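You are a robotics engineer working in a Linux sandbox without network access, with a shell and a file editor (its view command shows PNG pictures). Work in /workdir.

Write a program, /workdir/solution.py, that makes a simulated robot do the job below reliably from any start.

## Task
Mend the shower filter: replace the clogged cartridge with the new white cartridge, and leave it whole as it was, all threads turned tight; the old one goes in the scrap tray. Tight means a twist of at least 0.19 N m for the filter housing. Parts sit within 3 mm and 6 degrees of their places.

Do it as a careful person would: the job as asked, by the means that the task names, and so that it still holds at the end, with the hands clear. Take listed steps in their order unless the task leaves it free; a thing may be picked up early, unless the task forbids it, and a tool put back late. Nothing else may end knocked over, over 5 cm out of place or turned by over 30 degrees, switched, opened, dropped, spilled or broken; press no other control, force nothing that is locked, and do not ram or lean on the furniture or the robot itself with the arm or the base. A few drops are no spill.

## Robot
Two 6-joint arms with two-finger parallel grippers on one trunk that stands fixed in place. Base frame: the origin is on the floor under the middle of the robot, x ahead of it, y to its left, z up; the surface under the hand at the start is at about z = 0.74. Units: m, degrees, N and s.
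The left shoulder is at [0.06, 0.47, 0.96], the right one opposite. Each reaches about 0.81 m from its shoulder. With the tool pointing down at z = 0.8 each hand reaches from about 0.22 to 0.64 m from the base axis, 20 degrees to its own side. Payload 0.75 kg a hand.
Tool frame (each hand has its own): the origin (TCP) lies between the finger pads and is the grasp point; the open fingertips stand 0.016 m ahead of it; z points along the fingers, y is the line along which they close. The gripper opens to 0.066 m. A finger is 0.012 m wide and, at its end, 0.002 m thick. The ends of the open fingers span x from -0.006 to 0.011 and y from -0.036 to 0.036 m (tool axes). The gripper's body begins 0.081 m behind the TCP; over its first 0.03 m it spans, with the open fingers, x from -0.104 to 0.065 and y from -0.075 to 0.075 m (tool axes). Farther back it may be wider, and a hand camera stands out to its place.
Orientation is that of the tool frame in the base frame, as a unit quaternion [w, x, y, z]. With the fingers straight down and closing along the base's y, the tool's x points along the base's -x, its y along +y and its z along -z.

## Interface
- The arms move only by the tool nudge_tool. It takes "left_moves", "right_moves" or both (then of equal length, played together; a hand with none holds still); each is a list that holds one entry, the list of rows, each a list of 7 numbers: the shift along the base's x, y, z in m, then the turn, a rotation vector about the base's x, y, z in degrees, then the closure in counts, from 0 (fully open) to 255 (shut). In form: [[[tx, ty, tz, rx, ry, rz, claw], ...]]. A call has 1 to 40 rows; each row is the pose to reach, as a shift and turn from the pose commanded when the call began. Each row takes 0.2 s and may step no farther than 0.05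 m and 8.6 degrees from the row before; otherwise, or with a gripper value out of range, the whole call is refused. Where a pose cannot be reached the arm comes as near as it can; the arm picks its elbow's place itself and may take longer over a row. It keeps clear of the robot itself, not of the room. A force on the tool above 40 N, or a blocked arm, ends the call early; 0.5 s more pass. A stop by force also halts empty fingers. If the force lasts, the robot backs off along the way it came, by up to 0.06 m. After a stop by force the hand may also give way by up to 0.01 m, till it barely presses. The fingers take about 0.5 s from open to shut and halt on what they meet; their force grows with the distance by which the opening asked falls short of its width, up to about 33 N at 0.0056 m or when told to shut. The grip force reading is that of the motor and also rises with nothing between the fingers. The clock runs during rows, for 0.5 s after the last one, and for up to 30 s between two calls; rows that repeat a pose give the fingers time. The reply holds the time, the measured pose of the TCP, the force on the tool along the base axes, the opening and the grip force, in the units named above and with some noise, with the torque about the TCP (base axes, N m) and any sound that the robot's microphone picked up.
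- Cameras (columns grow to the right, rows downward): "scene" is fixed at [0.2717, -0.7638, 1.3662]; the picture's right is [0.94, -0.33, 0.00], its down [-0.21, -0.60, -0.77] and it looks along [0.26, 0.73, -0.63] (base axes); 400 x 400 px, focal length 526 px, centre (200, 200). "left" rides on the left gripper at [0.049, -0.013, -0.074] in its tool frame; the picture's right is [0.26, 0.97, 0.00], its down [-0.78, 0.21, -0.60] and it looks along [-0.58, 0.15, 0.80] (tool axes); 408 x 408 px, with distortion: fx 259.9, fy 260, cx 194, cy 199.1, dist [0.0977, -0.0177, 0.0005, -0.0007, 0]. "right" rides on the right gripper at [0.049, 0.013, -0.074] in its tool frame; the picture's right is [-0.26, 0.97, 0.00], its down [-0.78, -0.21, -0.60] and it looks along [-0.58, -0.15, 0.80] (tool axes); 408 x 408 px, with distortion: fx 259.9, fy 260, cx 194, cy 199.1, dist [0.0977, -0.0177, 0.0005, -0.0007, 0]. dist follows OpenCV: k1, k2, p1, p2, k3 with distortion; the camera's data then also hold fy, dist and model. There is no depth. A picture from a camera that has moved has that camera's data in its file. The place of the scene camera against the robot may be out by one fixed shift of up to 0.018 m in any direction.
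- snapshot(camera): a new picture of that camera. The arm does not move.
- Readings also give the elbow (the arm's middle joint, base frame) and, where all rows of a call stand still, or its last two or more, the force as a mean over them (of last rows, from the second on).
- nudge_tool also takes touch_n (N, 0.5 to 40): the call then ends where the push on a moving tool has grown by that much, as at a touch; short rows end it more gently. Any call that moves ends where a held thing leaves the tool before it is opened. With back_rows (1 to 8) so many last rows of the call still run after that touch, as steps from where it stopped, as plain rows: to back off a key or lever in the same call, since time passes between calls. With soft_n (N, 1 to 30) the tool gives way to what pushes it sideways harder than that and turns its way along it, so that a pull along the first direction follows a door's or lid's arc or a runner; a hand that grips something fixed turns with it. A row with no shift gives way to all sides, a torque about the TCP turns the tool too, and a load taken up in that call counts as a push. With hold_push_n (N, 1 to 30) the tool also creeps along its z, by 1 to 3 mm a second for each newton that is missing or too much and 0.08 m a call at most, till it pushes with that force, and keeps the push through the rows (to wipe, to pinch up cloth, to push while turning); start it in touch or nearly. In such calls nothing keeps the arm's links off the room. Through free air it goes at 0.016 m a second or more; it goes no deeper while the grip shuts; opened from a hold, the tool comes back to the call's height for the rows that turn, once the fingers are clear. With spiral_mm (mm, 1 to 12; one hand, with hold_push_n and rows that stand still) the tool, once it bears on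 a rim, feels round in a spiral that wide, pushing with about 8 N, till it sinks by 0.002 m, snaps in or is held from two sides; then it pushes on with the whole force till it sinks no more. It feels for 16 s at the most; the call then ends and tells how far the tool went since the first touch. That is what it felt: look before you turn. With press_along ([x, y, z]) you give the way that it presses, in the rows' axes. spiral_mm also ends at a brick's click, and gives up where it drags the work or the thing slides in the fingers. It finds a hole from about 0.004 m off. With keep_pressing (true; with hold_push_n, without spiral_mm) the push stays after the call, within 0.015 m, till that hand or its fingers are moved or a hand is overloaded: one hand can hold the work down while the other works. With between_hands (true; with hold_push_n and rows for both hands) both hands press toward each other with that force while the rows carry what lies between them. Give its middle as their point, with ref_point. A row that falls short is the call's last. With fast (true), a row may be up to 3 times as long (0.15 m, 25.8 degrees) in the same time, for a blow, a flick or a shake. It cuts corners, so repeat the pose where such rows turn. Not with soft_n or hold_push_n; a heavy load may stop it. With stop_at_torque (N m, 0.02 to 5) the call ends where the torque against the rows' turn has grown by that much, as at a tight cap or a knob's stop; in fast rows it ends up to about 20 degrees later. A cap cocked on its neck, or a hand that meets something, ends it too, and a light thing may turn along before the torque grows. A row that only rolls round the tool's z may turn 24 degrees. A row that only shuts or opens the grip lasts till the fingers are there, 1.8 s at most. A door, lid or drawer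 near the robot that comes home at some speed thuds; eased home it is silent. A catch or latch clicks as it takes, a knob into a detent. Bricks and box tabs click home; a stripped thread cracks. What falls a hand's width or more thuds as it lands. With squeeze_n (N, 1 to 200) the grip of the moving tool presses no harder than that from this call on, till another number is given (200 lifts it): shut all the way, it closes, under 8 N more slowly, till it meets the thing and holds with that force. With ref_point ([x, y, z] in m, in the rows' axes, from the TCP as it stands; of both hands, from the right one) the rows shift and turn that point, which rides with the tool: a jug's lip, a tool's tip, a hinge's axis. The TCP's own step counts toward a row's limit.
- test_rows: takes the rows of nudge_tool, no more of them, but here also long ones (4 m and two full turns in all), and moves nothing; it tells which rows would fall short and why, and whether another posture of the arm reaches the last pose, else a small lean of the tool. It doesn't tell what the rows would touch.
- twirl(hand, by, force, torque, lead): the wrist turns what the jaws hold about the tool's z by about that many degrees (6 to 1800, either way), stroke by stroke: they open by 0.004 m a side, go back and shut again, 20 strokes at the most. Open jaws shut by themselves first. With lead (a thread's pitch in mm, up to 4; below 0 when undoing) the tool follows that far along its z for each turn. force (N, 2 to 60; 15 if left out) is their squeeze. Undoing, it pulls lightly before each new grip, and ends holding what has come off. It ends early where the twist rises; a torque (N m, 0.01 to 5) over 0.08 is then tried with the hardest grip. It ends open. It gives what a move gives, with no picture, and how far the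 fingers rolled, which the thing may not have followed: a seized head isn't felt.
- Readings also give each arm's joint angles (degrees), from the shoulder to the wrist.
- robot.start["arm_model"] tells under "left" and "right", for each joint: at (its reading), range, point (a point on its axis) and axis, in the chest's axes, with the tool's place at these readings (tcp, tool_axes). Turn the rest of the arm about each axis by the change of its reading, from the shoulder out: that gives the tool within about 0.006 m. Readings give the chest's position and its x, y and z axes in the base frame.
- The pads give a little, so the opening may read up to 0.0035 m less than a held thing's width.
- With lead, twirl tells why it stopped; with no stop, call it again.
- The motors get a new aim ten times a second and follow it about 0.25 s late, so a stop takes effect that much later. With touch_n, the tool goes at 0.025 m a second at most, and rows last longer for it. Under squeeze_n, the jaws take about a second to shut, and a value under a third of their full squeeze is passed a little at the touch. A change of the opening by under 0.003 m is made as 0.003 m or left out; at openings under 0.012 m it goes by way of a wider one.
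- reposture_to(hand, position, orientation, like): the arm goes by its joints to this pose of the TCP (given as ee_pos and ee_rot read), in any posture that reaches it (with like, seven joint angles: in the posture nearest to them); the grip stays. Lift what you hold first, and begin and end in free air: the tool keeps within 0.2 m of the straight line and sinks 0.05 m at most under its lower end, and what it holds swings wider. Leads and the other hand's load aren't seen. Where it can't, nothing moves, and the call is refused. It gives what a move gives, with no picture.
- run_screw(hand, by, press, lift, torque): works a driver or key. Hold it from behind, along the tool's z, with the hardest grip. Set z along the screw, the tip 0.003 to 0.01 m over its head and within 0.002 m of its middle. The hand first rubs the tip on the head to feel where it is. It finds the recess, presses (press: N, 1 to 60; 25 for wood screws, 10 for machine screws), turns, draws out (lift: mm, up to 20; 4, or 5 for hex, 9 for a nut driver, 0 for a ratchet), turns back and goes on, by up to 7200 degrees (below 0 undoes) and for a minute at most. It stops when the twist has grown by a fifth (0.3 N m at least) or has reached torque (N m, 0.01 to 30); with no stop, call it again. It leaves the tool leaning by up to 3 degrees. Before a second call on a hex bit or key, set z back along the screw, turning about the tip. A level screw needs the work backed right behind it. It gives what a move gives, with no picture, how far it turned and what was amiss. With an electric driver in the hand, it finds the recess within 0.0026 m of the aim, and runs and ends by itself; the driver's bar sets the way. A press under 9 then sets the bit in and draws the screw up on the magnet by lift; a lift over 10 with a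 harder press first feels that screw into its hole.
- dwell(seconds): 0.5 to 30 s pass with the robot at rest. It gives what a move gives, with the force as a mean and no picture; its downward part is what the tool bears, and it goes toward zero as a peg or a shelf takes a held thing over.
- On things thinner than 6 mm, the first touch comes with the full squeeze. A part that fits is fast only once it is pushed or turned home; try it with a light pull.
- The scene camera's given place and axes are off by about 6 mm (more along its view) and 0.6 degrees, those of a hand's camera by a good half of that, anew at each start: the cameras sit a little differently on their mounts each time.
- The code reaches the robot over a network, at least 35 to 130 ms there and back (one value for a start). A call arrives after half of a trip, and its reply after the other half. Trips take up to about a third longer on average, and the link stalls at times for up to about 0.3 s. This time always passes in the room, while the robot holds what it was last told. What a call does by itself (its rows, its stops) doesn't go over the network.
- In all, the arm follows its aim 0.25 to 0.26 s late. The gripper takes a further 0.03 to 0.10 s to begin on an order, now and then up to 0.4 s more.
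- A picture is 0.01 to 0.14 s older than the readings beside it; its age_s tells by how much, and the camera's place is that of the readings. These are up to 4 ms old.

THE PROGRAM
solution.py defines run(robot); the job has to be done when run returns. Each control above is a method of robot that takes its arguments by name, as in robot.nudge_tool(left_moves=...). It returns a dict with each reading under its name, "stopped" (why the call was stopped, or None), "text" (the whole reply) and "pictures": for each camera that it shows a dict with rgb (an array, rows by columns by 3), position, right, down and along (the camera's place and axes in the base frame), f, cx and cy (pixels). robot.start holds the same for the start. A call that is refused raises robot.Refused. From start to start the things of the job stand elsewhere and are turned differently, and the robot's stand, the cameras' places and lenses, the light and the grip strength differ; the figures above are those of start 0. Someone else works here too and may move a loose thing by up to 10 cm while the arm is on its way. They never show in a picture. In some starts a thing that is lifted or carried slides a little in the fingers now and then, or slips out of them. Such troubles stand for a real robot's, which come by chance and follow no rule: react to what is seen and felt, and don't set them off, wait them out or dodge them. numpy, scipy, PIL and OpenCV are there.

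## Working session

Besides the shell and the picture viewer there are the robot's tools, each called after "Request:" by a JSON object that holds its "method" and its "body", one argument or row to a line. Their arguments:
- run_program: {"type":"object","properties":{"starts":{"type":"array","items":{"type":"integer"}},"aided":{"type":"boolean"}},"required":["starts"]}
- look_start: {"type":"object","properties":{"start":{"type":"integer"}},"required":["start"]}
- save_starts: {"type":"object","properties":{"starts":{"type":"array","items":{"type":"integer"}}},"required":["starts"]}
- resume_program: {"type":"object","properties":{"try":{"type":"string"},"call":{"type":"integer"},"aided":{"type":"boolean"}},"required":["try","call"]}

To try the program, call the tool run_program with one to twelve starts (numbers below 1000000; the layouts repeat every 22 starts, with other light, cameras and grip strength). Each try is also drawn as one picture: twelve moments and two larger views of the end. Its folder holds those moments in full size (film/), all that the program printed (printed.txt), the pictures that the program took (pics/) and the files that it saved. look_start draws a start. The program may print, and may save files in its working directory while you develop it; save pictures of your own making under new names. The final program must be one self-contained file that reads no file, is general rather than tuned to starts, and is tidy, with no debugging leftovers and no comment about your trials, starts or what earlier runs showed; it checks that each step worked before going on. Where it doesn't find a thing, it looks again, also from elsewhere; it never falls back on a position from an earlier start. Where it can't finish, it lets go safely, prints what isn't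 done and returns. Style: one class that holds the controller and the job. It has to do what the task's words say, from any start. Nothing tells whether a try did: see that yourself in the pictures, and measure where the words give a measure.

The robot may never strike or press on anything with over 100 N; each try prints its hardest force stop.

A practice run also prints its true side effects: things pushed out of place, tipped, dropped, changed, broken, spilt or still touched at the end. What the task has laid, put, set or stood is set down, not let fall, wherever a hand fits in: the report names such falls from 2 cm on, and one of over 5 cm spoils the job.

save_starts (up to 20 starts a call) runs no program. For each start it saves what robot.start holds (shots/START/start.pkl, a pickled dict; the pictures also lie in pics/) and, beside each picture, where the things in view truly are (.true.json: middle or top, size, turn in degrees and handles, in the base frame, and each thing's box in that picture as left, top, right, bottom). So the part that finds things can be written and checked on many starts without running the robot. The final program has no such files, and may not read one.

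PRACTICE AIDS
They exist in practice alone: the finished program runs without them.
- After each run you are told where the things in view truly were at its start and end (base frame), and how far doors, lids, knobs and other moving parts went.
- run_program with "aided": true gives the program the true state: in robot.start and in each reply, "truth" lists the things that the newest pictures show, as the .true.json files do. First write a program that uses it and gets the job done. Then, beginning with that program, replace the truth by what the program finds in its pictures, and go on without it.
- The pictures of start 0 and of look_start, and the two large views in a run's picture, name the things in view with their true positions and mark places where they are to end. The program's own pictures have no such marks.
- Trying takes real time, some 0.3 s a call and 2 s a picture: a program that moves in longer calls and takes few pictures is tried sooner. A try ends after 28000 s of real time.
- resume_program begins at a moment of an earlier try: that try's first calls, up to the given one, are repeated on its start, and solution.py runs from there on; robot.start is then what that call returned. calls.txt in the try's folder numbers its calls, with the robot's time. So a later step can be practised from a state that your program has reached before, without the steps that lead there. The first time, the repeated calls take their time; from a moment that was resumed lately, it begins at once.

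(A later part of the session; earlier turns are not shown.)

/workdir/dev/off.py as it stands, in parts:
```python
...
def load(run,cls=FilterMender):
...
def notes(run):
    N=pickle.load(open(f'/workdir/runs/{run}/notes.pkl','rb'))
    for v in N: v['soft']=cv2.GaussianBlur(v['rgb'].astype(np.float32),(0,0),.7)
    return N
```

```bash
cd /workdir/runs; grep -v "^[0-9]* *tw " 019_start22/dbg.txt | cut -c1-190 | head -230
```

```text
0 CHECKPOINT 0
0 survey
27  calibrate left <8v>
27  retire left
59  calibrate right <10v>
59    spot housing 10 [ 567.9 -312.   874.4] [0.87 0.43] err [-2.1  1.   1.4]
59    spot white 10 [ 482.8 -343.7  766.2] [0.94 0.54] err [-1.2  0.3  1.2]
59    head 10 ([ 568.4 -313.   755. ] 100) 0.43 [ 567.9 -312.   874.4] head [ 570 -313  801] y-81 t0
59 CHECKPOINT 59
59 open_filter
59  draw_near
59  gauge housing -1
68     spot housing 3 [ 567.3 -312.4  876. ] [0.8  0.67] err [-2.7  0.6  3. ]
68  take right housing -122.756
71     spot housing 1 [ 567.3 -312.3  876.4] [0.84 0.89] err [-2.7  0.7  3.4]
75     spot housing 1 [ 567.2 -312.2  876.2] [0.8  0.86] err [-2.8  0.8  3.2]
79   lower right 0.848
83    = 0.846 tcp [ 565.5 -313.3  846. ] err [-1.7 -1.1 -2.2] F [0.6, -0.1, 2.8] w 0.066 0.1 
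89   = None tcp [ 567.7 -312.4  848.2] err [0. 0. 0.] F [4.2, 1.1, 0.7] w 0.0572 32.1 filter housing [ 569 -313  821] y-81 t0
89  screw 1 35.000
99   = 0.055 tcp [ 568.2 -314.1  848.4] err [ 0.5 -1.7  0.2] F [0.1, 0.1, 19.1] w 0.0572 31.8 filter housing [ 569 -313  823] y-161 t0
99  release right
103  draw_near
103  gauge housing -1
112     spot housing 3 [ 566.6 -312.4  877.6] [0.77 0.72] err [-2.4  0.6  3.6]
112  take right housing -122.736
115     spot housing 1 [ 566.7 -312.5  877.9] [0.88 0.92] err [-2.3  0.5  3.9]
119     spot housing 1 [ 566.6 -312.3  877.6] [0.79 0.88] err [-2.4  0.7  3.6]
124   lower right 0.850
128    = 0.853 tcp [ 567.3 -311.5  852.9] err [0.7 0.7 3.2] F [1.6, 0.5, 2.9] w 0.066 0.0 
134   = None tcp [ 566.3 -312.6  848.2] err [-0.  0. -0.] F [7.9, 2.5, 0.6] w 0.0576 31.6 filter housing [ 567 -313  823] y-161 t0
134  screw 1 35.000
144   = 0.097 tcp [ 566.4 -313.9  845.3] err [ 0.1 -1.3 -2.9] F [9.0, 2.1, 19.4] w 0.0572 30.8 filter housing [ 567 -313  824] y114 t0
144  release right
148  draw_near
148  gauge housing -1
157     spot housing 3 [ 563.6 -313.2  878.9] [0.78 0.73] err [-2.4 -0.2  2.9]
157  take right housing -122.713
160     spot housing 1 [ 563.5 -313.   879.3] [0.87 0.86] err [-2.5 -0.   3.3]
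164     spot housing 1 [ 563.4 -313.   879.2] [0.81 0.89] err [-2.6  0.   3.2]
165   lower right 0.851
169    = 0.849 tcp [ 563.2 -312.7  848.7] err [-0.2  0.3 -2.5] F [3.0, 0.3, 2.9] w 0.066 0.1 
175   = None tcp [ 563.6 -313.6  850.5] err [-0.1 -0.   0.1] F [2.4, 1.0, -0.4] w 0.058 31.7 filter housing [ 565 -314  825] y114 t0
175  screw 1 35.000
186   = 0.101 tcp [ 563.6 -314.9  849.7] err [-0.  -1.3 -0.8] F [6.4, 2.4, 19.1] w 0.058 32.4 filter housing [ 565 -314  826] y33 t0
186  release right
190  draw_near
190  gauge housing -1
199     spot housing 3 [ 562.4 -313.9  880.7] [0.78 0.75] err [-2.6  0.1  3.7]
199  take right housing -122.752
202     spot housing 1 [ 562.3 -313.8  881. ] [0.86 0.85] err [-2.7  0.2  4. ]
206     spot housing 1 [ 562.3 -313.7  880.7] [0.82 0.86] err [-2.7  0.3  3.7]
207   lower right 0.853
211    = 0.849 tcp [ 560.4 -313.9  848.9] err [-1.9 -0.2 -3.8] F [1.7, 0.6, 2.7] w 0.066 0.2 
221   = None tcp [ 562.2 -314.6  853.6] err [-0.4 -0.1 -0. ] F [-1.3, 0.3, -1.4] w 0.0572 31.2 filter housing [ 564 -315  826] y33 t0
221  screw 1 35.000
232   = 0.167 tcp [ 561.2 -316.   852. ] err [-1.  -1.4 -1.6] F [-3.5, 0.4, 20.2] w 0.0572 31.9 filter housing [ 563 -315  826] y-48 t0
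234  lift right
235   = None tcp [ 562.2 -315.8  962.8] err [ 0.  -0.2  1.8] F [0.4, -0.6, -5.4] w 0.0572 32.6 filter housing [ 564 -315  937] y-48 t0
235  set_down right [ 490.  -200.   844.3]
238   touch_down right [ 490.  -200.   844.3]
240    lower right 0.791
242     = 0.817 tcp [ 491.8 -199.8  816.9] err [1.8 0.2 8.6] F [-5.8, -4.9, 17.0] w 0.0572 31.4 filter housing [ 494 -200  791] y128 t0
242    release right
248     spot housing 1 [ 492.  -199.3  846. ] [0.79 0.75] err [-2.  -0.3  4. ]
248 CHECKPOINT 248
248 strip
248  uncover
252     spot black 1 None [0.07 0.  ] 
252     spot clogged 1 None [0.06 0.  ] 
252     spot green 1 [ 561.6 -315.2  861. ] [0.72 0.82] err [-2.4 -0.2  4. ]
252  pick_up right green [ 570.  -450.   766.3]
252   take right green 17.141 0
255      spot green 1 [ 561.2 -315.2  861. ] [0.76 0.86] err [-2.8 -0.2  4. ]
259      spot green 1 [ 561.1 -315.2  860.2] [0.73 0.85] err [-2.9 -0.2  3.2]
260    lower right 0.858
262     = 0.855 tcp [ 561.4 -315.6  855.1] err [ 0.3 -0.5 -3.1] F [1.1, 0.6, 2.7] w 0.066 0.1 
268    = None tcp [ 561.6 -315.2  860.2] err [0.2 0.1 0.2] F [-1.6, 0.1, -0.5] w 0.0468 32.2 green cartridge [ 564 -315  845] y-80 t0
268   lift right
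269    = None tcp [ 560.5 -315.7  907.5] err [-0.8 -0.4 -1.4] F [0.9, 0.2, -4.7] w 0.0468 31.9 green cartridge [ 563 -315  892] y-80 t0
269  set_down right [ 570.  -450.   766.3]
271   touch_down right [ 570.  -450.   766.3]
271    lower right 0.739
273     = 0.766 tcp [ 571.7 -450.6  766.4] err [ 1.7 -0.6 10.1] F [-3.6, 1.0, 17.5] w 0.0466 30.6 green cartridge [ 573 -451  752] y136 t0
273    release right
279     spot green 1 [ 570.7 -450.1  767.9] [0.81 0.94] err [-2.3  0.9  2.9]
279  uncover
283     spot black 1 [ 561.8 -315.1  835.7] [0.58 0.76] err [-2.2 -0.1  3.7]
283  pick_up right black [ 460.  -450.   766.3]
283   take right black 17.149 0
286      spot black 1 [ 561.3 -315.1  835.9] [0.59 0.76] err [-2.7 -0.1  3.9]
290      spot black 1 [ 561.4 -315.   835. ] [0.49 0.64] err [-2.6  0.   3. ]
294    lower right 0.833
296     = 0.832 tcp [ 560.6 -315.3  831.9] err [-0.8 -0.3 -1.1] F [0.0, 0.0, 2.0] w 0.0656 0.1 
301    = None tcp [ 561.5 -315.2  832.8] err [ 0.1 -0.   0.1] F [-2.7, -0.7, 0.1] w 0.0468 32.2 black cartridge [ 564 -315  820] y-80 t0
301   lift right
302    = None tcp [ 561.9 -315.   905.6] err [ 0.5  0.2 -3.3] F [0.7, 0.3, -4.5] w 0.0468 32.4 black cartridge [ 564 -315  893] y-81 t0
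302  set_down right [ 460.  -450.   766.3]
304   touch_down right [ 460.  -450.   766.3]
305    lower right 0.739
308     = 0.756 tcp [ 468.4 -449.2  756.4] err [ 8.4  0.8 14.1] F [-12.9, 0.0, 32.3] w 0.046 30.1 black cartridge [ 467 -450  752] y120 t0
308    release right
314     spot black 1 [ 466.1 -449.5  767.2] [0.81 0.89] err [-1.9  0.5  2.2]
314  uncover
318     spot clogged 1 [ 561.5 -314.8  810.6] [0.56 0.53] err [-1.5  0.2  3.6]
318  pick_up right clogged [420.  -20.  766.3]
318   take right clogged 17.183 0
321      spot clogged 1 [ 561.1 -314.9  811.5] [0.51 0.6 ] err [-1.9  0.1  4.5]
325      spot clogged 1 [ 560.5 -314.7  810.7] [0.49 0.69] err [-2.5  0.3  3.7]
328    lower right 0.809
330     = 0.806 tcp [ 559.6 -314.9  806.4] err [-0.9 -0.2 -2.3] F [-1.5, -0.6, 2.6] w 0.066 0.0 
335    = None tcp [ 560.5 -315.6  807.7] err [-0.   0.   0.2] F [-0.5, -0.1, 0.6] w 0.0466 32.4 clogged cartridge [ 563 -315  795] y-80 t0
335   lift right
336    = None tcp [ 559.7 -315.8  907.2] err [-0.8 -0.3 -1.7] F [0.4, -0.5, -4.2] w 0.0466 32.0 clogged cartridge [ 563 -315  894] y-80 t0
336  set_down right [420.  -20.  766.3]
338   touch_down right [420.  -20.  766.3]
341    lower right 0.739
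342     = 0.778 tcp [420.9 -19.  778.2] err [0.9 1.  7.9] F [1.2, 1.5, 2.5] w 0.0466 31.9 clogged cartridge [424 -19 766] y-76 t1
342    release right
348     spot clogged 1 [418.6 -20.8 768.5] [0.75 0.94] err [-2.4  0.2  3.5]
348 CHECKPOINT 348
348 scrap
348  retire right
350  pick_up left clogged [443.6 146.9 769. ]
350   take left clogged -53.851 10
353      spot clogged 1 [408.7 -21.3 765.7] [0.76 0.85] err [-12.3  -0.3   0.7]
357      spot clogged 1 [408.7 -21.7 764.2] [0.78 0.88] err [-12.3  -0.7  -0.8]
362    lower left 0.762
364     = 0.756 tcp [406.4 -18.5 756.1] err [-2.3  3.2 -6.1] F [0.2, -0.4, 2.2] w 0.066 0.0 
369    = None tcp [408.6 -21.8 762.8] err [-0.  -0.   0.1] F [-4.9, 6.2, 0.7] w 0.047 32.1 clogged cartridge [420 -21 753] y-76 t0
369   lift left
370    = None tcp [408.6 -20.6 777.6] err [-0.   1.1 -6.7] F [5.0, -5.9, -5.4] w 0.047 32.3 clogged cartridge [420 -20 768] y-76 t1
373  set_down left [443.6 146.9 769. ]
374   touch_down left [443.6 146.9 769. ]
375    lower left 0.742
377     = 0.767 tcp [447.6 143.5 766.9] err [ 4.  -3.4  7.9] F [-6.7, 5.0, 17.5] w 0.0468 32.0 clogged cartridge [459 145 756] y-63 t0
377    release left
383     spot clogged 1 [451.1 140.8 768.7] [0.76 0.81] err [-10.9  -1.2  -0.3]
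383  retire left
384 CHECKPOINT 384
384 refit
384 CHECKPOINT 384
384  thread_on white
384   pick_up right white
384    take right white 16.616 18
388       spot white 1 [ 481.3 -344.6  768.4] [0.88 0.99] err [-2.7 -0.6  3.4]
392       spot white 1 [ 481.2 -344.8  768.3] [0.87 0.86] err [-2.8 -0.8  3.3]
394     lower right 0.766
396      = 0.763 tcp [ 479.4 -346.   763.1] err [-1.8 -1.2 -3.2] F [-2.5, -1.0, 3.4] w 0.0656 0.1 
404     = None tcp [ 480.7 -342.6  767. ] err [0.2 0.1 0.1] F [-3.7, -1.8, -0.6] w 0.0464 32.7 white cartridge [ 483 -342  753] y-77 t0
404    lift right
405     = None tcp [ 482.3 -342.9  784.2] err [ 1.8 -0.2 -0.1] F [-0.5, -0.5, -5.5] w 0.0464 32.1 white cartridge [ 485 -342  770] y-77 t0
405   set_down right [ 430.  -350.   766.3]
408    touch_down right [ 430.  -350.   766.3]
408     lower right 0.739
410      = 0.766 tcp [ 438.5 -345.3  765.9] err [8.5 4.7 9.6] F [-9.3, -2.7, 23.9] w 0.0464 32.2 white cartridge [ 441 -345  752] y-105 t0
410     release right
416      spot white 1 [ 440.1 -343.7  768. ] [0.85 1.  ] err [-2.9  0.3  3. ]
416   gauge rod 1
426      spot rod 3 [ 560.6 -315.2  864.5] [0.5  0.62] err [-2.4 -0.2  1.5]
426   pick_up right white
426    take right white 158.375 0
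430       spot white 1 [ 441.1 -343.   768.3] [0.84 0.96] err [-1.9  1.   3.3]
434       spot white 1 [ 441.2 -343.1  768. ] [0.85 0.99] err [-1.8  0.9  3. ]
436     lower right 0.766
438      = 0.764 tcp [ 437.9 -343.5  764. ] err [-3.3 -0.5 -2. ] F [-2.2, -0.4, 2.7] w 0.066 0.0 
443     = None tcp [ 440.3 -342.6  766.3] err [0. 0. 0.] F [2.7, 0.3, -0.2] w 0.0468 32.4 white cartridge [ 442 -343  753] y-104 t0
443    lift right
444     = None tcp [ 440.4 -342.4  784.5] err [0.1 0.3 0.2] F [-0.3, -0.2, -6.4] w 0.0468 31.8 white cartridge [ 442 -342  771] y-104 t1
444   sight_head [ 560.6 -315.2  907.5]
448      head 1 ([ 562.1 -316.7  756.3] 102) 0.6 [ 560.6 -315.2  864.5] head [ 563 -315  801] y-80 t0
448   offset_in_hand right
450      spot white 1 [ 559.9 -315.4  910.8] [0.43 0.72] err [-2.1 -0.4  2.8]
450    = [-0.8  0.3  1.4] tcp [ 560.6 -315.8  909.4] err [-0.  -0.5  2. ] F [-1.4, -1.0, 0.7] w 0.0468 32.2 white cartridge [ 562 -315  896] y107 t0
452   lower right 0.787
459    = 0.807 tcp [ 563.2 -315.4  806.8] err [ 1.8  0.2 11.7] F [-3.8, -1.6, 20.5] w 0.0468 31.5 white cartridge [ 564 -315  794] y107 t0
459   release right
467     spot white 1 [ 562.2 -315.2  810.4] [0.53 0.72] err [-1.8 -0.2  3.4]
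467 CHECKPOINT 467
467  thread_on black
467   gauge rod 1
476      spot rod 3 [ 561.1 -315.   865.1] [0.56 0.77] err [-1.9  0.   2.1]
476   pick_up right black
476    take right black 2.870 0
480       spot black 1 [ 466.5 -450.3  768.2] [0.8  0.74] err [-1.5 -0.3  3.2]
484       spot black 1 [ 466.3 -450.2  767.9] [0.84 0.74] err [-1.7 -0.2  2.9]
487     lower right 0.766
489      = 0.766 tcp [ 468.2 -449.4  765.5] err [ 1.9  0.8 -0.3] F [1.1, 0.8, 2.5] w 0.0656 0.0 
494     = None tcp [ 466.4 -450.1  765.8] err [ 0. -0.  0.] F [2.2, -0.3, 0.7] w 0.046 31.4 black cartridge [ 469 -450  753] y121 t0
494    lift right
495     = None tcp [ 467.8 -449.4  786.1] err [1.4 0.7 1.8] F [1.5, 0.5, -5.3] w 0.046 32.2 black cartridge [ 470 -449  773] y121 t1
495   sight_head [ 561.1 -315.   908.1]
499      head 1 ([ 562.6 -316.5  756.3] 102) 0.59 [ 561.1 -315.   865.1] head [ 563 -315  801] y-80 t0
499   offset_in_hand right
501      spot black 1 [ 563.1 -315.1  911.2] [0.5  0.69] err [-1.9 -0.1  1.2]
501    = [1.2 0.2 0.7] tcp [ 561.9 -315.3  910.5] err [ 0.8 -0.4  2.4] F [6.6, 2.6, 1.0] w 0.046 32.4 black cartridge [ 565 -315  897] y128 t0
503   lower right 0.813
508    = 0.832 tcp [ 561.7 -315.1  832.2] err [1.8 0.1 7.7] F [0.8, 0.2, 18.4] w 0.046 32.1 black cartridge [ 564 -315  819] y128 t0
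508   release right
516     spot black 1 [ 562.3 -315.1  834.6] [0.57 0.86] err [-1.7 -0.1  2.6]
516 CHECKPOINT 516
516  thread_on green
516   gauge rod 1
525      spot rod 3 [ 561.2 -314.9  863.3] [0.41 0.59] err [-1.8  0.1  0.3]
525   pick_up right green
525    take right green 2.217 0
529       spot green 1 [ 571.1 -450.6  768.5] [0.81 0.9 ] err [-1.9  0.4  3.5]
533       spot green 1 [ 571.  -450.6  768.3] [0.82 0.92] err [-2.   0.4  3.3]
535     lower right 0.766
537      = 0.763 tcp [ 569.9 -449.9  763.2] err [-1.2  0.7 -3. ] F [-3.5, -0.9, 2.4] w 0.066 0.0 
543     = None tcp [ 572.2 -451.2  765.8] err [-0.  -0.1  0.1] F [5.1, 0.7, 0.8] w 0.0476 31.7 green cartridge [ 574 -451  753] y136 t0
543    lift right
544     = None tcp [ 571.8 -451.   785.5] err [-0.3  0.1  1.2] F [0.9, 0.2, -5.0] w 0.0476 32.2 green cartridge [ 574 -451  772] y136 t0
544   sight_head [ 561.2 -314.9  906.3]
548      head 1 ([ 562.7 -316.4  756.3] 102) 0.6 [ 561.2 -314.9  863.3] head [ 563 -315  801] y-80 t0
548   offset_in_hand right
550      spot green 1 [ 561.7 -316.2  913.6] [0.64 0.67] err [-2.3 -0.2  2.6]
550    = [-0.4  0.2  2.3] tcp [ 562.1 -316.3  911.3] err [ 0.9 -1.5  5. ] F [-4.7, -2.3, -0.2] w 0.0476 32.3 green cartridge [ 564 -316  898] y144 t0
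555   lower right 0.835
558    = 0.857 tcp [ 562.6 -315.   857.3] err [1.  0.  8.2] F [-0.2, -0.6, 8.5] w 0.0476 31.9 green cartridge [ 564 -315  844] y143 t0
558   release right
565     spot green 1 [ 561.1 -314.8  860.3] [0.72 0.88] err [-1.9  0.2  3.3]
565 CHECKPOINT 565
565  thread_on housing
565   gauge rod 1
574      spot rod 3 [ 561.4 -314.7  862.9] [0.57 0.71] err [-1.6  0.3 -0.1]
574   pick_up right housing
574    take right housing 32.063 0
578       spot housing 1 [ 491.8 -199.8  846. ] [0.81 0.76] err [-2.2 -0.8  4. ]
582       spot housing 1 [ 492.  -199.8  846. ] [0.71 0.75] err [-2.  -0.8  4. ]
```

View /workdir/runs/019_start22/film.png

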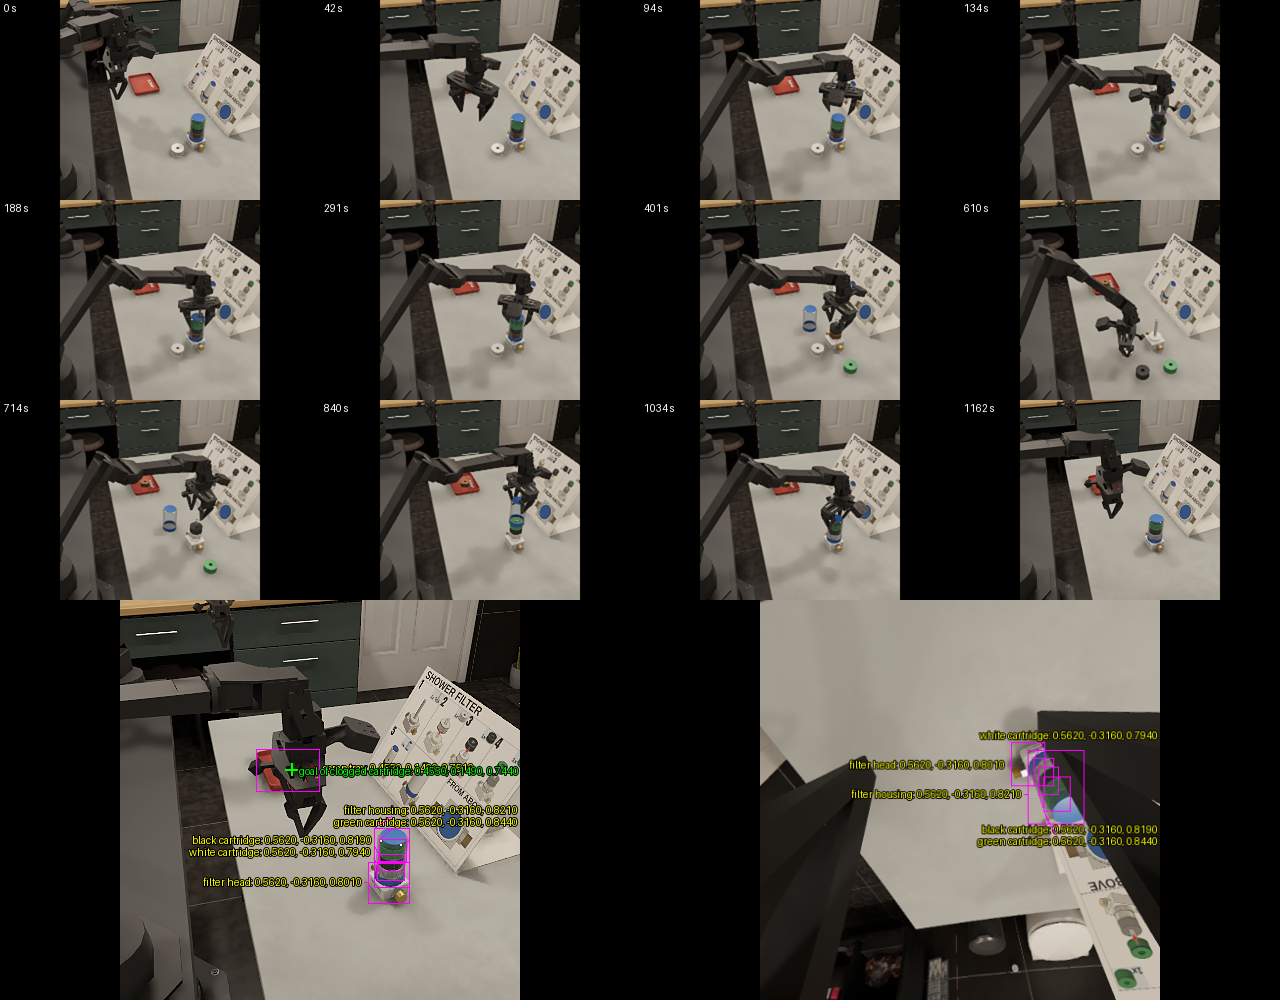

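```bash
cd /workdir/runs; awk '$1>=582' 019_start22/dbg.txt | cut -c1-170 | grep -v "spot housing 1" | awk '!/ tw / || NR%2==0 || $1>815'; echo; grep -v " tw " 019_start25/dbg.txt | cut -c1-170 | awk '$1<125 || $1>760'; grep -A1 "lower" 019_start25/dbg.txt | grep "=" | cut -c1-150
```

```text
583     lower right 0.818
587      = 0.815 tcp [ 492.2 -202.4  814.7] err [ 0.2 -2.6 -3.3] F [0.5, 0.0, 3.1] w 0.066 0.1 
594     = None tcp [ 492.4 -200.2  819.4] err [-0.   0.   0.1] F [2.8, 1.3, -0.5] w 0.058 31.3 filter housing [ 494 -200  792] y128 t0
594    lift right
595     = None tcp [ 492.3 -200.5  836.2] err [-0.  -0.2 -0.1] F [0.2, -0.1, -6.0] w 0.058 32.0 filter housing [ 494 -200  809] y128 t0
595   sight_head [ 561.4 -314.7  957.9]
599      head 1 ([ 559.9 -317.7  756.3] 98) 0.36 [ 561.4 -314.7  862.9] head [ 563 -315  801] y-80 t0
599   offset_in_hand right
601    = [-1.7 -0.1 26.6] tcp [ 561.7 -316.5  962.5] err [ 0.3 -1.8  4.6] F [-11.8, -2.8, -2.6] w 0.0578 31.5 filter housing [ 564 -316  935] y106 t0
606   lower right 0.831
613    = 0.854 tcp [ 564.8 -315.1  854. ] err [ 1.7 -0.5  7.7] F [0.1, -1.1, 18.6] w 0.0578 31.5 filter housing [ 566 -315  827] y106 t2
613   release right
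620 CHECKPOINT 620
620 tighten
620  gauge housing 1
629     spot housing 3 [ 560.8 -314.9  881.6] [0.81 0.64] err [-2.2  0.1  3.6]
629  take right housing 157.203
639   lower right 0.853
643    = 0.857 tcp [ 562.2 -313.7  857. ] err [0.7 0.9 3.7] F [1.5, 0.3, 3.2] w 0.066 0.1 
649   = None tcp [ 561.  -314.3  852.9] err [-0. -0. -0.] F [4.4, 1.3, -0.1] w 0.058 32.0 filter housing [ 564 -314  827] y105 t0
649  screw -1 35.000
652     tw 0.10 Tz 0.08 yaw 122 Fz 16.9 push 21 [-0.5 -0.5 -1.3] head [ 563 -315  802] y-81 t0 | housing [ 563 -315  826] y71 t0
654     tw 0.10 Tz 0.09 yaw 52 Fz 19.7 push 23 [-0.1 -0.8 -1.7] head [ 562 -315  802] y-81 t0 | housing [ 562 -315  826] y1 t0
656     tw 0.07 Tz 0.07 yaw -18 Fz 19.4 push 23 [ 0.2 -2.  -2.6] head [ 562 -315  801] y-81 t0 | housing [ 562 -315  825] y-70 t0
658     tw 0.05 Tz 0.04 yaw -88 Fz 18.3 push 23 [-0.7 -2.8 -3.2] head [ 562 -315  801] y-81 t0 | housing [ 562 -315  825] y-139 t0
659   = 0.055 tcp [ 559.8 -316.9  849.4] err [-1.2 -2.6 -3.5] F [1.5, -0.8, 19.8] w 0.0578 32.2 filter housing [ 562 -315  825] y-174 t0
659  release right
663  gauge housing 1
672     spot housing 3 [ 558.4 -315.1  879.8] [0.82 0.75] err [-2.6 -0.1  3.8]
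672  take right housing 157.254
680   lower right 0.852
684    = 0.846 tcp [ 556.8 -314.7  846.3] err [-2.1  0.1 -5.6] F [0.5, -0.3, 2.1] w 0.066 0.1 
690   = None tcp [ 558.6 -315.6  852.2] err [-0.  0. -0.] F [0.0, -0.5, 0.1] w 0.0578 32.1 filter housing [ 561 -315  825] y-174 t0
690  screw -1 35.000
694     tw 0.07 Tz 0.01 yaw 87 Fz 17.9 push 22 [ 0.2  0.2 -1.5] head [ 560 -315  801] y-81 t0 | housing [ 560 -315  824] y116 t0
696     tw 0.05 Tz 0.01 yaw 17 Fz 16.0 push 23 [-0.6 -0.5 -2.6] head [ 560 -316  801] y-81 t0 | housing [ 560 -316  824] y45 t0
698     tw 0.09 Tz 0.05 yaw -53 Fz 19.4 push 25 [-1.1 -0.3 -3.6] head [ 560 -316  801] y-81 t0 | housing [ 560 -316  824] y-25 t0
700     tw 0.08 Tz 0.07 yaw -123 Fz 20.2 push 26 [-0.6 -0.5 -4.7] head [ 559 -316  801] y-82 t0 | housing [ 559 -316  823] y-96 t0
700   = 0.079 tcp [ 558.  -316.1  847.5] err [-0.6 -0.5 -4.7] F [11.1, 3.4, 20.2] w 0.0572 30.0 filter housing [ 559 -316  823] y-96 t0
700  release right
704  gauge housing 1
713     spot housing 3 [ 556.8 -316.1  878.3] [0.83 0.74] err [-2.2 -0.1  3.3]
713  take right housing 157.203
721   lower right 0.850
725    = 0.850 tcp [ 556.1 -316.7  849.6] err [-1.1 -0.9 -0.7] F [1.9, 0.8, 3.3] w 0.066 0.0 
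733   = None tcp [ 557.9 -316.5  850.6] err [-0.  0. -0.] F [1.2, -0.6, -0.2] w 0.0576 32.1 filter housing [ 559 -316  823] y-96 t0
733  screw -1 12.000
736     tw 0.07 Tz 0.05 yaw 145 Fz 18.3 push 22 [-0.2 -0.5 -1.8] head [ 559 -316  801] y-81 t0 | housing [ 559 -316  823] y-106 t0
738     tw 0.08 Tz 0.03 yaw 121 Fz 20.2 push 23 [-0.2 -0.5 -2.1] head [ 559 -316  801] y-81 t0 | housing [ 559 -316  823] y-130 t0
740     tw 0.07 Tz 0.06 yaw 97 Fz 20.1 push 23 [-0.3 -0.5 -2.3] head [ 559 -316  801] y-81 t0 | housing [ 559 -316  823] y-154 t0
742     tw 0.05 Tz 0.01 yaw 73 Fz 18.5 push 23 [-0.5 -0.3 -2.4] head [ 559 -316  801] y-81 t0 | housing [ 559 -316  823] y-177 t0
744     tw 0.07 Tz 0.04 yaw 49 Fz 20.1 push 24 [-0.7 -0.3 -2.7] head [ 559 -316  801] y-81 t0 | housing [ 559 -316  823] y159 t0
746     tw 0.08 Tz 0.03 yaw 25 Fz 21.8 push 24 [-0.6 -0.2 -2.8] head [ 559 -316  801] y-81 t0 | housing [ 559 -316  823] y135 t0
748     tw 0.03 Tz 0.01 yaw 1 Fz 21.1 push 24 [-0.7 -0.1 -3. ] head [ 559 -316  801] y-82 t0 | housing [ 559 -316  822] y111 t0
750     tw 0.07 Tz 0.04 yaw -23 Fz 17.1 push 24 [-0.9 -0.2 -3.2] head [ 559 -316  801] y-82 t0 | housing [ 558 -316  822] y87 t0
752     tw 0.09 Tz 0.06 yaw -47 Fz 18.8 push 25 [-1.1 -0.1 -3.5] head [ 558 -316  801] y-82 t0 | housing [ 558 -316  822] y63 t0
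754     tw 0.09 Tz 0.08 yaw -71 Fz 20.5 push 26 [-1.1 -0.1 -3.9] head [ 558 -316  801] y-82 t0 | housing [ 558 -316  822] y39 t0
756     tw 0.07 Tz 0.04 yaw -95 Fz 20.8 push 24 [-1.  -0.5 -4.1] head [ 558 -316  801] y-82 t0 | housing [ 558 -316  822] y15 t0
758     tw 0.08 Tz 0.03 yaw -119 Fz 20.2 push 24 [-1.2 -0.6 -4.2] head [ 558 -316  801] y-82 t0 | housing [ 558 -316  822] y-9 t0
759   = 0.032 tcp [ 556.7 -317.1  846.3] err [-1.2 -0.6 -4.3] F [3.6, 1.2, 20.3] w 0.0572 31.0 filter housing [ 558 -316  822] y-13 t0
759  release right
763  gauge housing 1
772     spot housing 3 [ 557.4 -315.7  876.5] [0.82 0.69] err [-2.6  0.3  3.5]
772  take right housing 157.226
780   lower right 0.848
784    = 0.846 tcp [ 556.  -313.6  846. ] err [-1.5  1.5 -2.5] F [0.8, 0.9, 2.5] w 0.066 0.0 
791   = None tcp [ 557.4 -316.5  848.7] err [-0.  0.  0.] F [6.2, 1.3, -0.7] w 0.058 32.4 filter housing [ 560 -316  822] y-13 t0
791  screw -1 12.000
795     tw 0.08 Tz 0.07 yaw 133 Fz 16.1 push 23 [-0.4  0.3 -0.6] head [ 559 -316  801] y-82 t0 | housing [ 559 -316  822] y-36 t0
797     tw 0.13 Tz 0.1 yaw 109 Fz 19.0 push 24 [-0.3  0.3 -0.8] head [ 559 -317  801] y-82 t0 | housing [ 559 -317  821] y-60 t0
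799     tw 0.26 Tz 0.19 yaw 93 Fz 18.5 push 25 [-0.4  0.2 -0.9] head [ 559 -317  801] y-83 t0 | housing [ 559 -317  821] y-75 t0
801     tw 0.38 Tz 0.31 yaw 85 Fz 17.6 push 25 [-0.8 -0.5 -1.2] head [ 558 -317  802] y-83 t0 | housing [ 558 -317  821] y-82 t0
803     tw 0.43 Tz 0.36 yaw 77 Fz 20.4 push 26 [-1.1 -1.5 -1.6] head [ 558 -318  801] y-85 t0 | housing [ 558 -318  821] y-90 t0
803   = 0.434 tcp [ 556.3 -318.   847.1] err [-1.1 -1.5 -1.6] F [6.4, 1.4, 20.4] w 0.058 31.6 filter housing [ 558 -318  821] y-90 t0
803  release right
807  gauge housing 1
817     spot housing 3 [ 555.6 -318.1  876.1] [0.86 0.79] err [-2.4 -0.1  3.1]
817 CHECKPOINT 817
817 put_back
817  sight_head [ 555.6 -318.1  926.1]
820     head 1 ([ 555.6 -319.6  756.3] 94) 0.52 [ 555.6 -318.1  862.9] head [ 558 -318  801] y-85 t0
820  shift_filter [ 555.6 -318.1  876.1] 6.000
820   take right housing 14.033 0
831    lower right 0.848
835     = 0.846 tcp [ 554.  -320.1  845.9] err [-1.5 -1.2 -1.7] F [0.0, -0.1, 2.5] w 0.066 0.1 
839    = None tcp [ 554.6 -319.2  845.8] err [0. 0. 0.] F [-1.2, 0.5, 0.3] w 0.058 31.6 filter housing [ 557 -319  821] y-90 t0
841   touch_down right [ 555.6 -318.1  876.1]
843    lower right 0.823
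845     = 0.847 tcp [ 557.4 -317.6  846.8] err [1.8 0.5 7.1] F [2.4, 0.5, -1.1] w 0.058 31.9 filter housing [ 560 -317  822] y-84 t1
845    release right
851  retire right
852 PRINT The filter is mended.
852 CHECKPOINT end

0 CHECKPOINT 0
0 survey
27  calibrate left <8v>
27  retire left
59  calibrate right <10v>
59    spot housing 10 [466.9 -62.4 869.9] [0.78 0.44] err [-12.1   2.6  -3.1]
59    spot white 10 [ 418.1 -267.5  762.6] [0.94 0.68] err [-10.9   2.5  -2.4]
59    head 10 ([465.9 -58.9 755. ] 38) 0.15 [466.9 -62.4 869.9] head [479 -65 801] y-144 t0
59 CHECKPOINT 59
59 open_filter
59  draw_near
59   shift_filter [ 420.  -110.   860.3]
59    take right housing 45.056 10
62       spot housing 1 [467.1 -61.5 870.8] [0.8  0.83] err [-11.9   3.5  -2.2]
66       spot housing 1 [466.6 -61.8 870.7] [0.78 0.89] err [-12.4   3.2  -2.3]
67     lower right 0.843
71      = 0.838 tcp [465.3 -62.3 838.4] err [-1.3 -0.5 -4.3] F [2.4, 1.7, 2.4] w 0.0659 0.0 
80     = None tcp [466.4 -62.  844.3] err [ 0. -0. -0.] F [2.7, 3.7, 3.3] w 0.0579 33.1 filter housing [479 -65 821] y-144 t0
82    touch_down right [ 420.  -110.   869.9]
82     lower right 0.817
85      = 0.845 tcp [ 425.4 -106.7  845.2] err [ 5.4  3.3 20.9] F [-4.7, -3.5, 16.1] w 0.0579 33.3 filter housing [ 437 -110  822] y-144 t2
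85     release right
91      spot housing 1 [ 423.6 -108.1  870.7] [0.8  0.82] err [-11.4   2.9  -2.3]
91  gauge housing -1
100     spot housing 3 [ 423.5 -108.3  871.1] [0.8  0.71] err [-11.5   2.7  -1.9]
100  take right housing -95.129
103     spot housing 1 [ 423.6 -108.2  871.8] [0.83 0.85] err [-11.4   2.8  -1.2]
107     spot housing 1 [ 424.  -108.1  871.8] [0.79 0.79] err [-11.    2.9  -1.2]
109   lower right 0.844
113    = 0.842 tcp [ 424.1 -106.9  841.6] err [ 0.1  1.2 -2.2] F [1.9, 1.7, 2.5] w 0.0659 0.0 
119   = None tcp [ 423.2 -108.5  844. ] err [-0. -0. -0.] F [2.9, 3.8, 0.5] w 0.0573 33.2 filter housing [ 435 -111  821] y-143 t0
119  screw 1 35.000
762   = None tcp [ 413.8 -117.4  846.6] err [-0.1 -0.   0. ] F [5.3, 4.4, 0.8] w 0.0579 33.2 filter housing [ 424 -120  822] y38 t0
762  screw -1 12.000
772   = 0.453 tcp [ 412.7 -119.2  845.3] err [-1.2 -1.8 -1.3] F [1.5, 1.0, 21.0] w 0.0579 32.8 filter housing [ 424 -120  821] y-20 t0
772  release right
776  gauge housing 1
786     spot housing 3 [ 412.4 -117.7  871.8] [0.79 0.66] err [-11.6   2.3  -1.2]
786 CHECKPOINT 786
786 put_back
786  sight_head [ 412.4 -117.7  921.8]
789     head 1 ([ 413.9 -117.7  752.3] 36) 0.45 [ 412.4 -117.7  858.7] head [ 424 -120  801] y-141 t0
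789  shift_filter [466.9 -62.4 869.9]
789   !! shift_filter RuntimeError the right hand can't reach the filter
789  !! put_back RuntimeError the right hand can't reach the filter
789 PRINT Stopped: the right hand can't reach the filter. Not done: putting the filter back in its place.
789 CHECKPOINT end
71      = 0.838 tcp [465.3 -62.3 838.4] err [-1.3 -0.5 -4.3] F [2.4, 1.7, 2.4] w 0.0659 0.0 
85      = 0.845 tcp [ 425.4 -106.7  845.2] err [ 5.4  3.3 20.9] F [-4.7, -3.5, 16.1] w 0.0579 33.3 filter housing [ 437 -110  822] y-144 t2
113    = 0.842 tcp [ 424.1 -106.9  841.6] err [ 0.1  1.2 -2.2] F [1.9, 1.7, 2.5] w 0.0659 0.0 
155    = 0.844 tcp [ 422.8 -108.9  843.6] err [ 0.1  0.1 -1.8] F [0.6, 0.4, 2.1] w 0.0659 0.0 
193    = 0.845 tcp [ 421.1 -109.3  844.6] err [-1.8 -0.5 -2.2] F [-0.1, 0.1, 2.5] w 0.0659 0.1 
235    = 0.848 tcp [ 421.7 -109.5  847.5] err [-0.9 -0.3 -0.8] F [0.7, 1.0, 2.8] w 0.0659 0.1 
258     = 0.812 tcp [ 290.5 -219.4  811.8] err [0.5 0.6 7.5] F [-5.6, -6.0, 29.0] w 0.057 32.7 filter housing [ 302 -221  791] y75 t0
278     = 0.852 tcp [ 421.6 -111.2  852.1] err [-0.2 -1.  -2.4] F [1.2, 0.8, 1.9] w 0.0659 0.0 
289     = 0.761 tcp [ 513.7 -208.4  760.7] err [3.7 1.6 8.4] F [-10.0, -4.9, 16.2] w 0.0461 31.7 green cartridge [ 528 -212  752] y178 t0
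311     = 0.829 tcp [ 422.5 -109.8  828.6] err [-0.2  0.1  0.3] F [1.1, 0.4, 2.6] w 0.0659 0.1 
320     = 0.758 tcp [ 521.  -318.4  757.7] err [11.   1.6 19.4] F [-11.7, -3.0, 25.2] w 0.0464 32.7 black cartridge [ 533 -321  752] y174 t0
342     = 0.802 tcp [ 420.2 -111.   801.6] err [-0.7 -0.8 -2.7] F [0.6, 1.0, 2.7] w 0.0659 0.0 
355     = 0.760 tcp [291.6 -68.3 760.4] err [1.6 1.7 8.1] F [-1.7, -2.3, 18.4] w 0.0464 32.6 clogged cartridge [304 -71 752] y24 t0
375     = 0.766 tcp [302.4 -69.4 766.4] err [0.8 0.3 0.7] F [1.2, -0.9, 1.1] w 0.0659 0.0 
391     = 0.768 tcp [443.7 217.7 767.8] err [2.1 0.4 8.8] F [-7.3, 4.6, 20.9] w 0.0474 33.0 clogged cartridge [446 217 756] y67 t0
419      = 0.762 tcp [ 416.1 -266.6  761.6] err [-1.1  0.7 -0.6] F [0.9, -0.1, 2.8] w 0.0659 0.1 
442    = 0.803 tcp [ 420.9 -111.5  802.6] err [ 0.3  0.2 12.6] F [-8.1, -7.7, 25.4] w 0.0461 33.0 white cartridge [ 433 -113  794] y39 t0
473      = 0.760 tcp [ 520.  -318.4  760. ] err [-1.9 -0.5 -1.4] F [-0.8, -0.6, 3.1] w 0.0659 0.1 
495    = 0.829 tcp [ 420.5 -110.1  828.7] err [0.2 1.4 9.4] F [-3.3, -3.6, 18.9] w 0.047 31.1 black cartridge [ 433 -113  819] y-59 t0
526      = 0.760 tcp [ 515.4 -208.4  760.2] err [-0.9 -0.4 -1.4] F [0.9, 0.2, 2.5] w 0.0659 0.0 
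544    = 0.853 tcp [ 421.5 -110.1  853.2] err [1.  0.8 8.5] F [-1.4, -1.4, 17.9] w 0.0474 33.1 green cartridge [ 433 -112  844] y26 t0
575      = 0.814 tcp [ 290.8 -219.5  814.3] err [ 0.8 -0.5 -1. ] F [1.6, 0.6, 2.7] w 0.0659 0.1 
599    = 0.845 tcp [ 422.3 -110.2  845. ] err [ 1.3  0.3 17.7] F [-8.7, -6.7, 27.8] w 0.0573 33.4 filter housing [ 434 -113  827] y153 t1
629    = 0.847 tcp [ 420.1 -111.7  847.2] err [-2.4 -1.2 -3.2] F [-0.2, 0.9, 1.8] w 0.0659 0.1 
668    = 0.845 tcp [ 420.8 -112.5  844.6] err [ 0.3 -0.4 -3.2] F [-1.4, -1.1, 2.1] w 0.0659 0.1 
712    = 0.843 tcp [ 418.  -114.3  843. ] err [-0.6 -0.7 -3.5] F [0.3, 1.4, 2.6] w 0.0659 0.1 
755    = 0.842 tcp [ 412.9 -118.3  842. ] err [-0.9 -1.  -3.8] F [0.8, 0.9, 2.5] w 0.0659 0.0 
```

```bash
cd /workdir/dev; python - <<'EOF'
import pickle,cv2,numpy as np
ims=[]
for r in ('019_start22','019_start25'):
    N=pickle.load(open(f'/workdir/runs/{r}/notes.pkl','rb'))
    sel=[v for v in N if v['hand']=='left' and not v['tag'].startswith('sweep')][1:]+[v for v in N if v['tag'].startswith(('sight_head','offset'))][-3:]
    for v in sel:
        im=cv2.resize(np.ascontiguousarray(v['rgb'][:,:,::-1]),None,fx=.6,fy=.6,interpolation=cv2.INTER_AREA); cv2.putText(im,f"{v['call']} {v['tag']}",(4,14),0,.45,(0,255,255),1); ims.append(im)
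cv2.imwrite('v.png',np.vstack([np.hstack(ims[i:i+6]) for i in range(0,len(ims),6)]))
EOF
```

```text
(no output)
```

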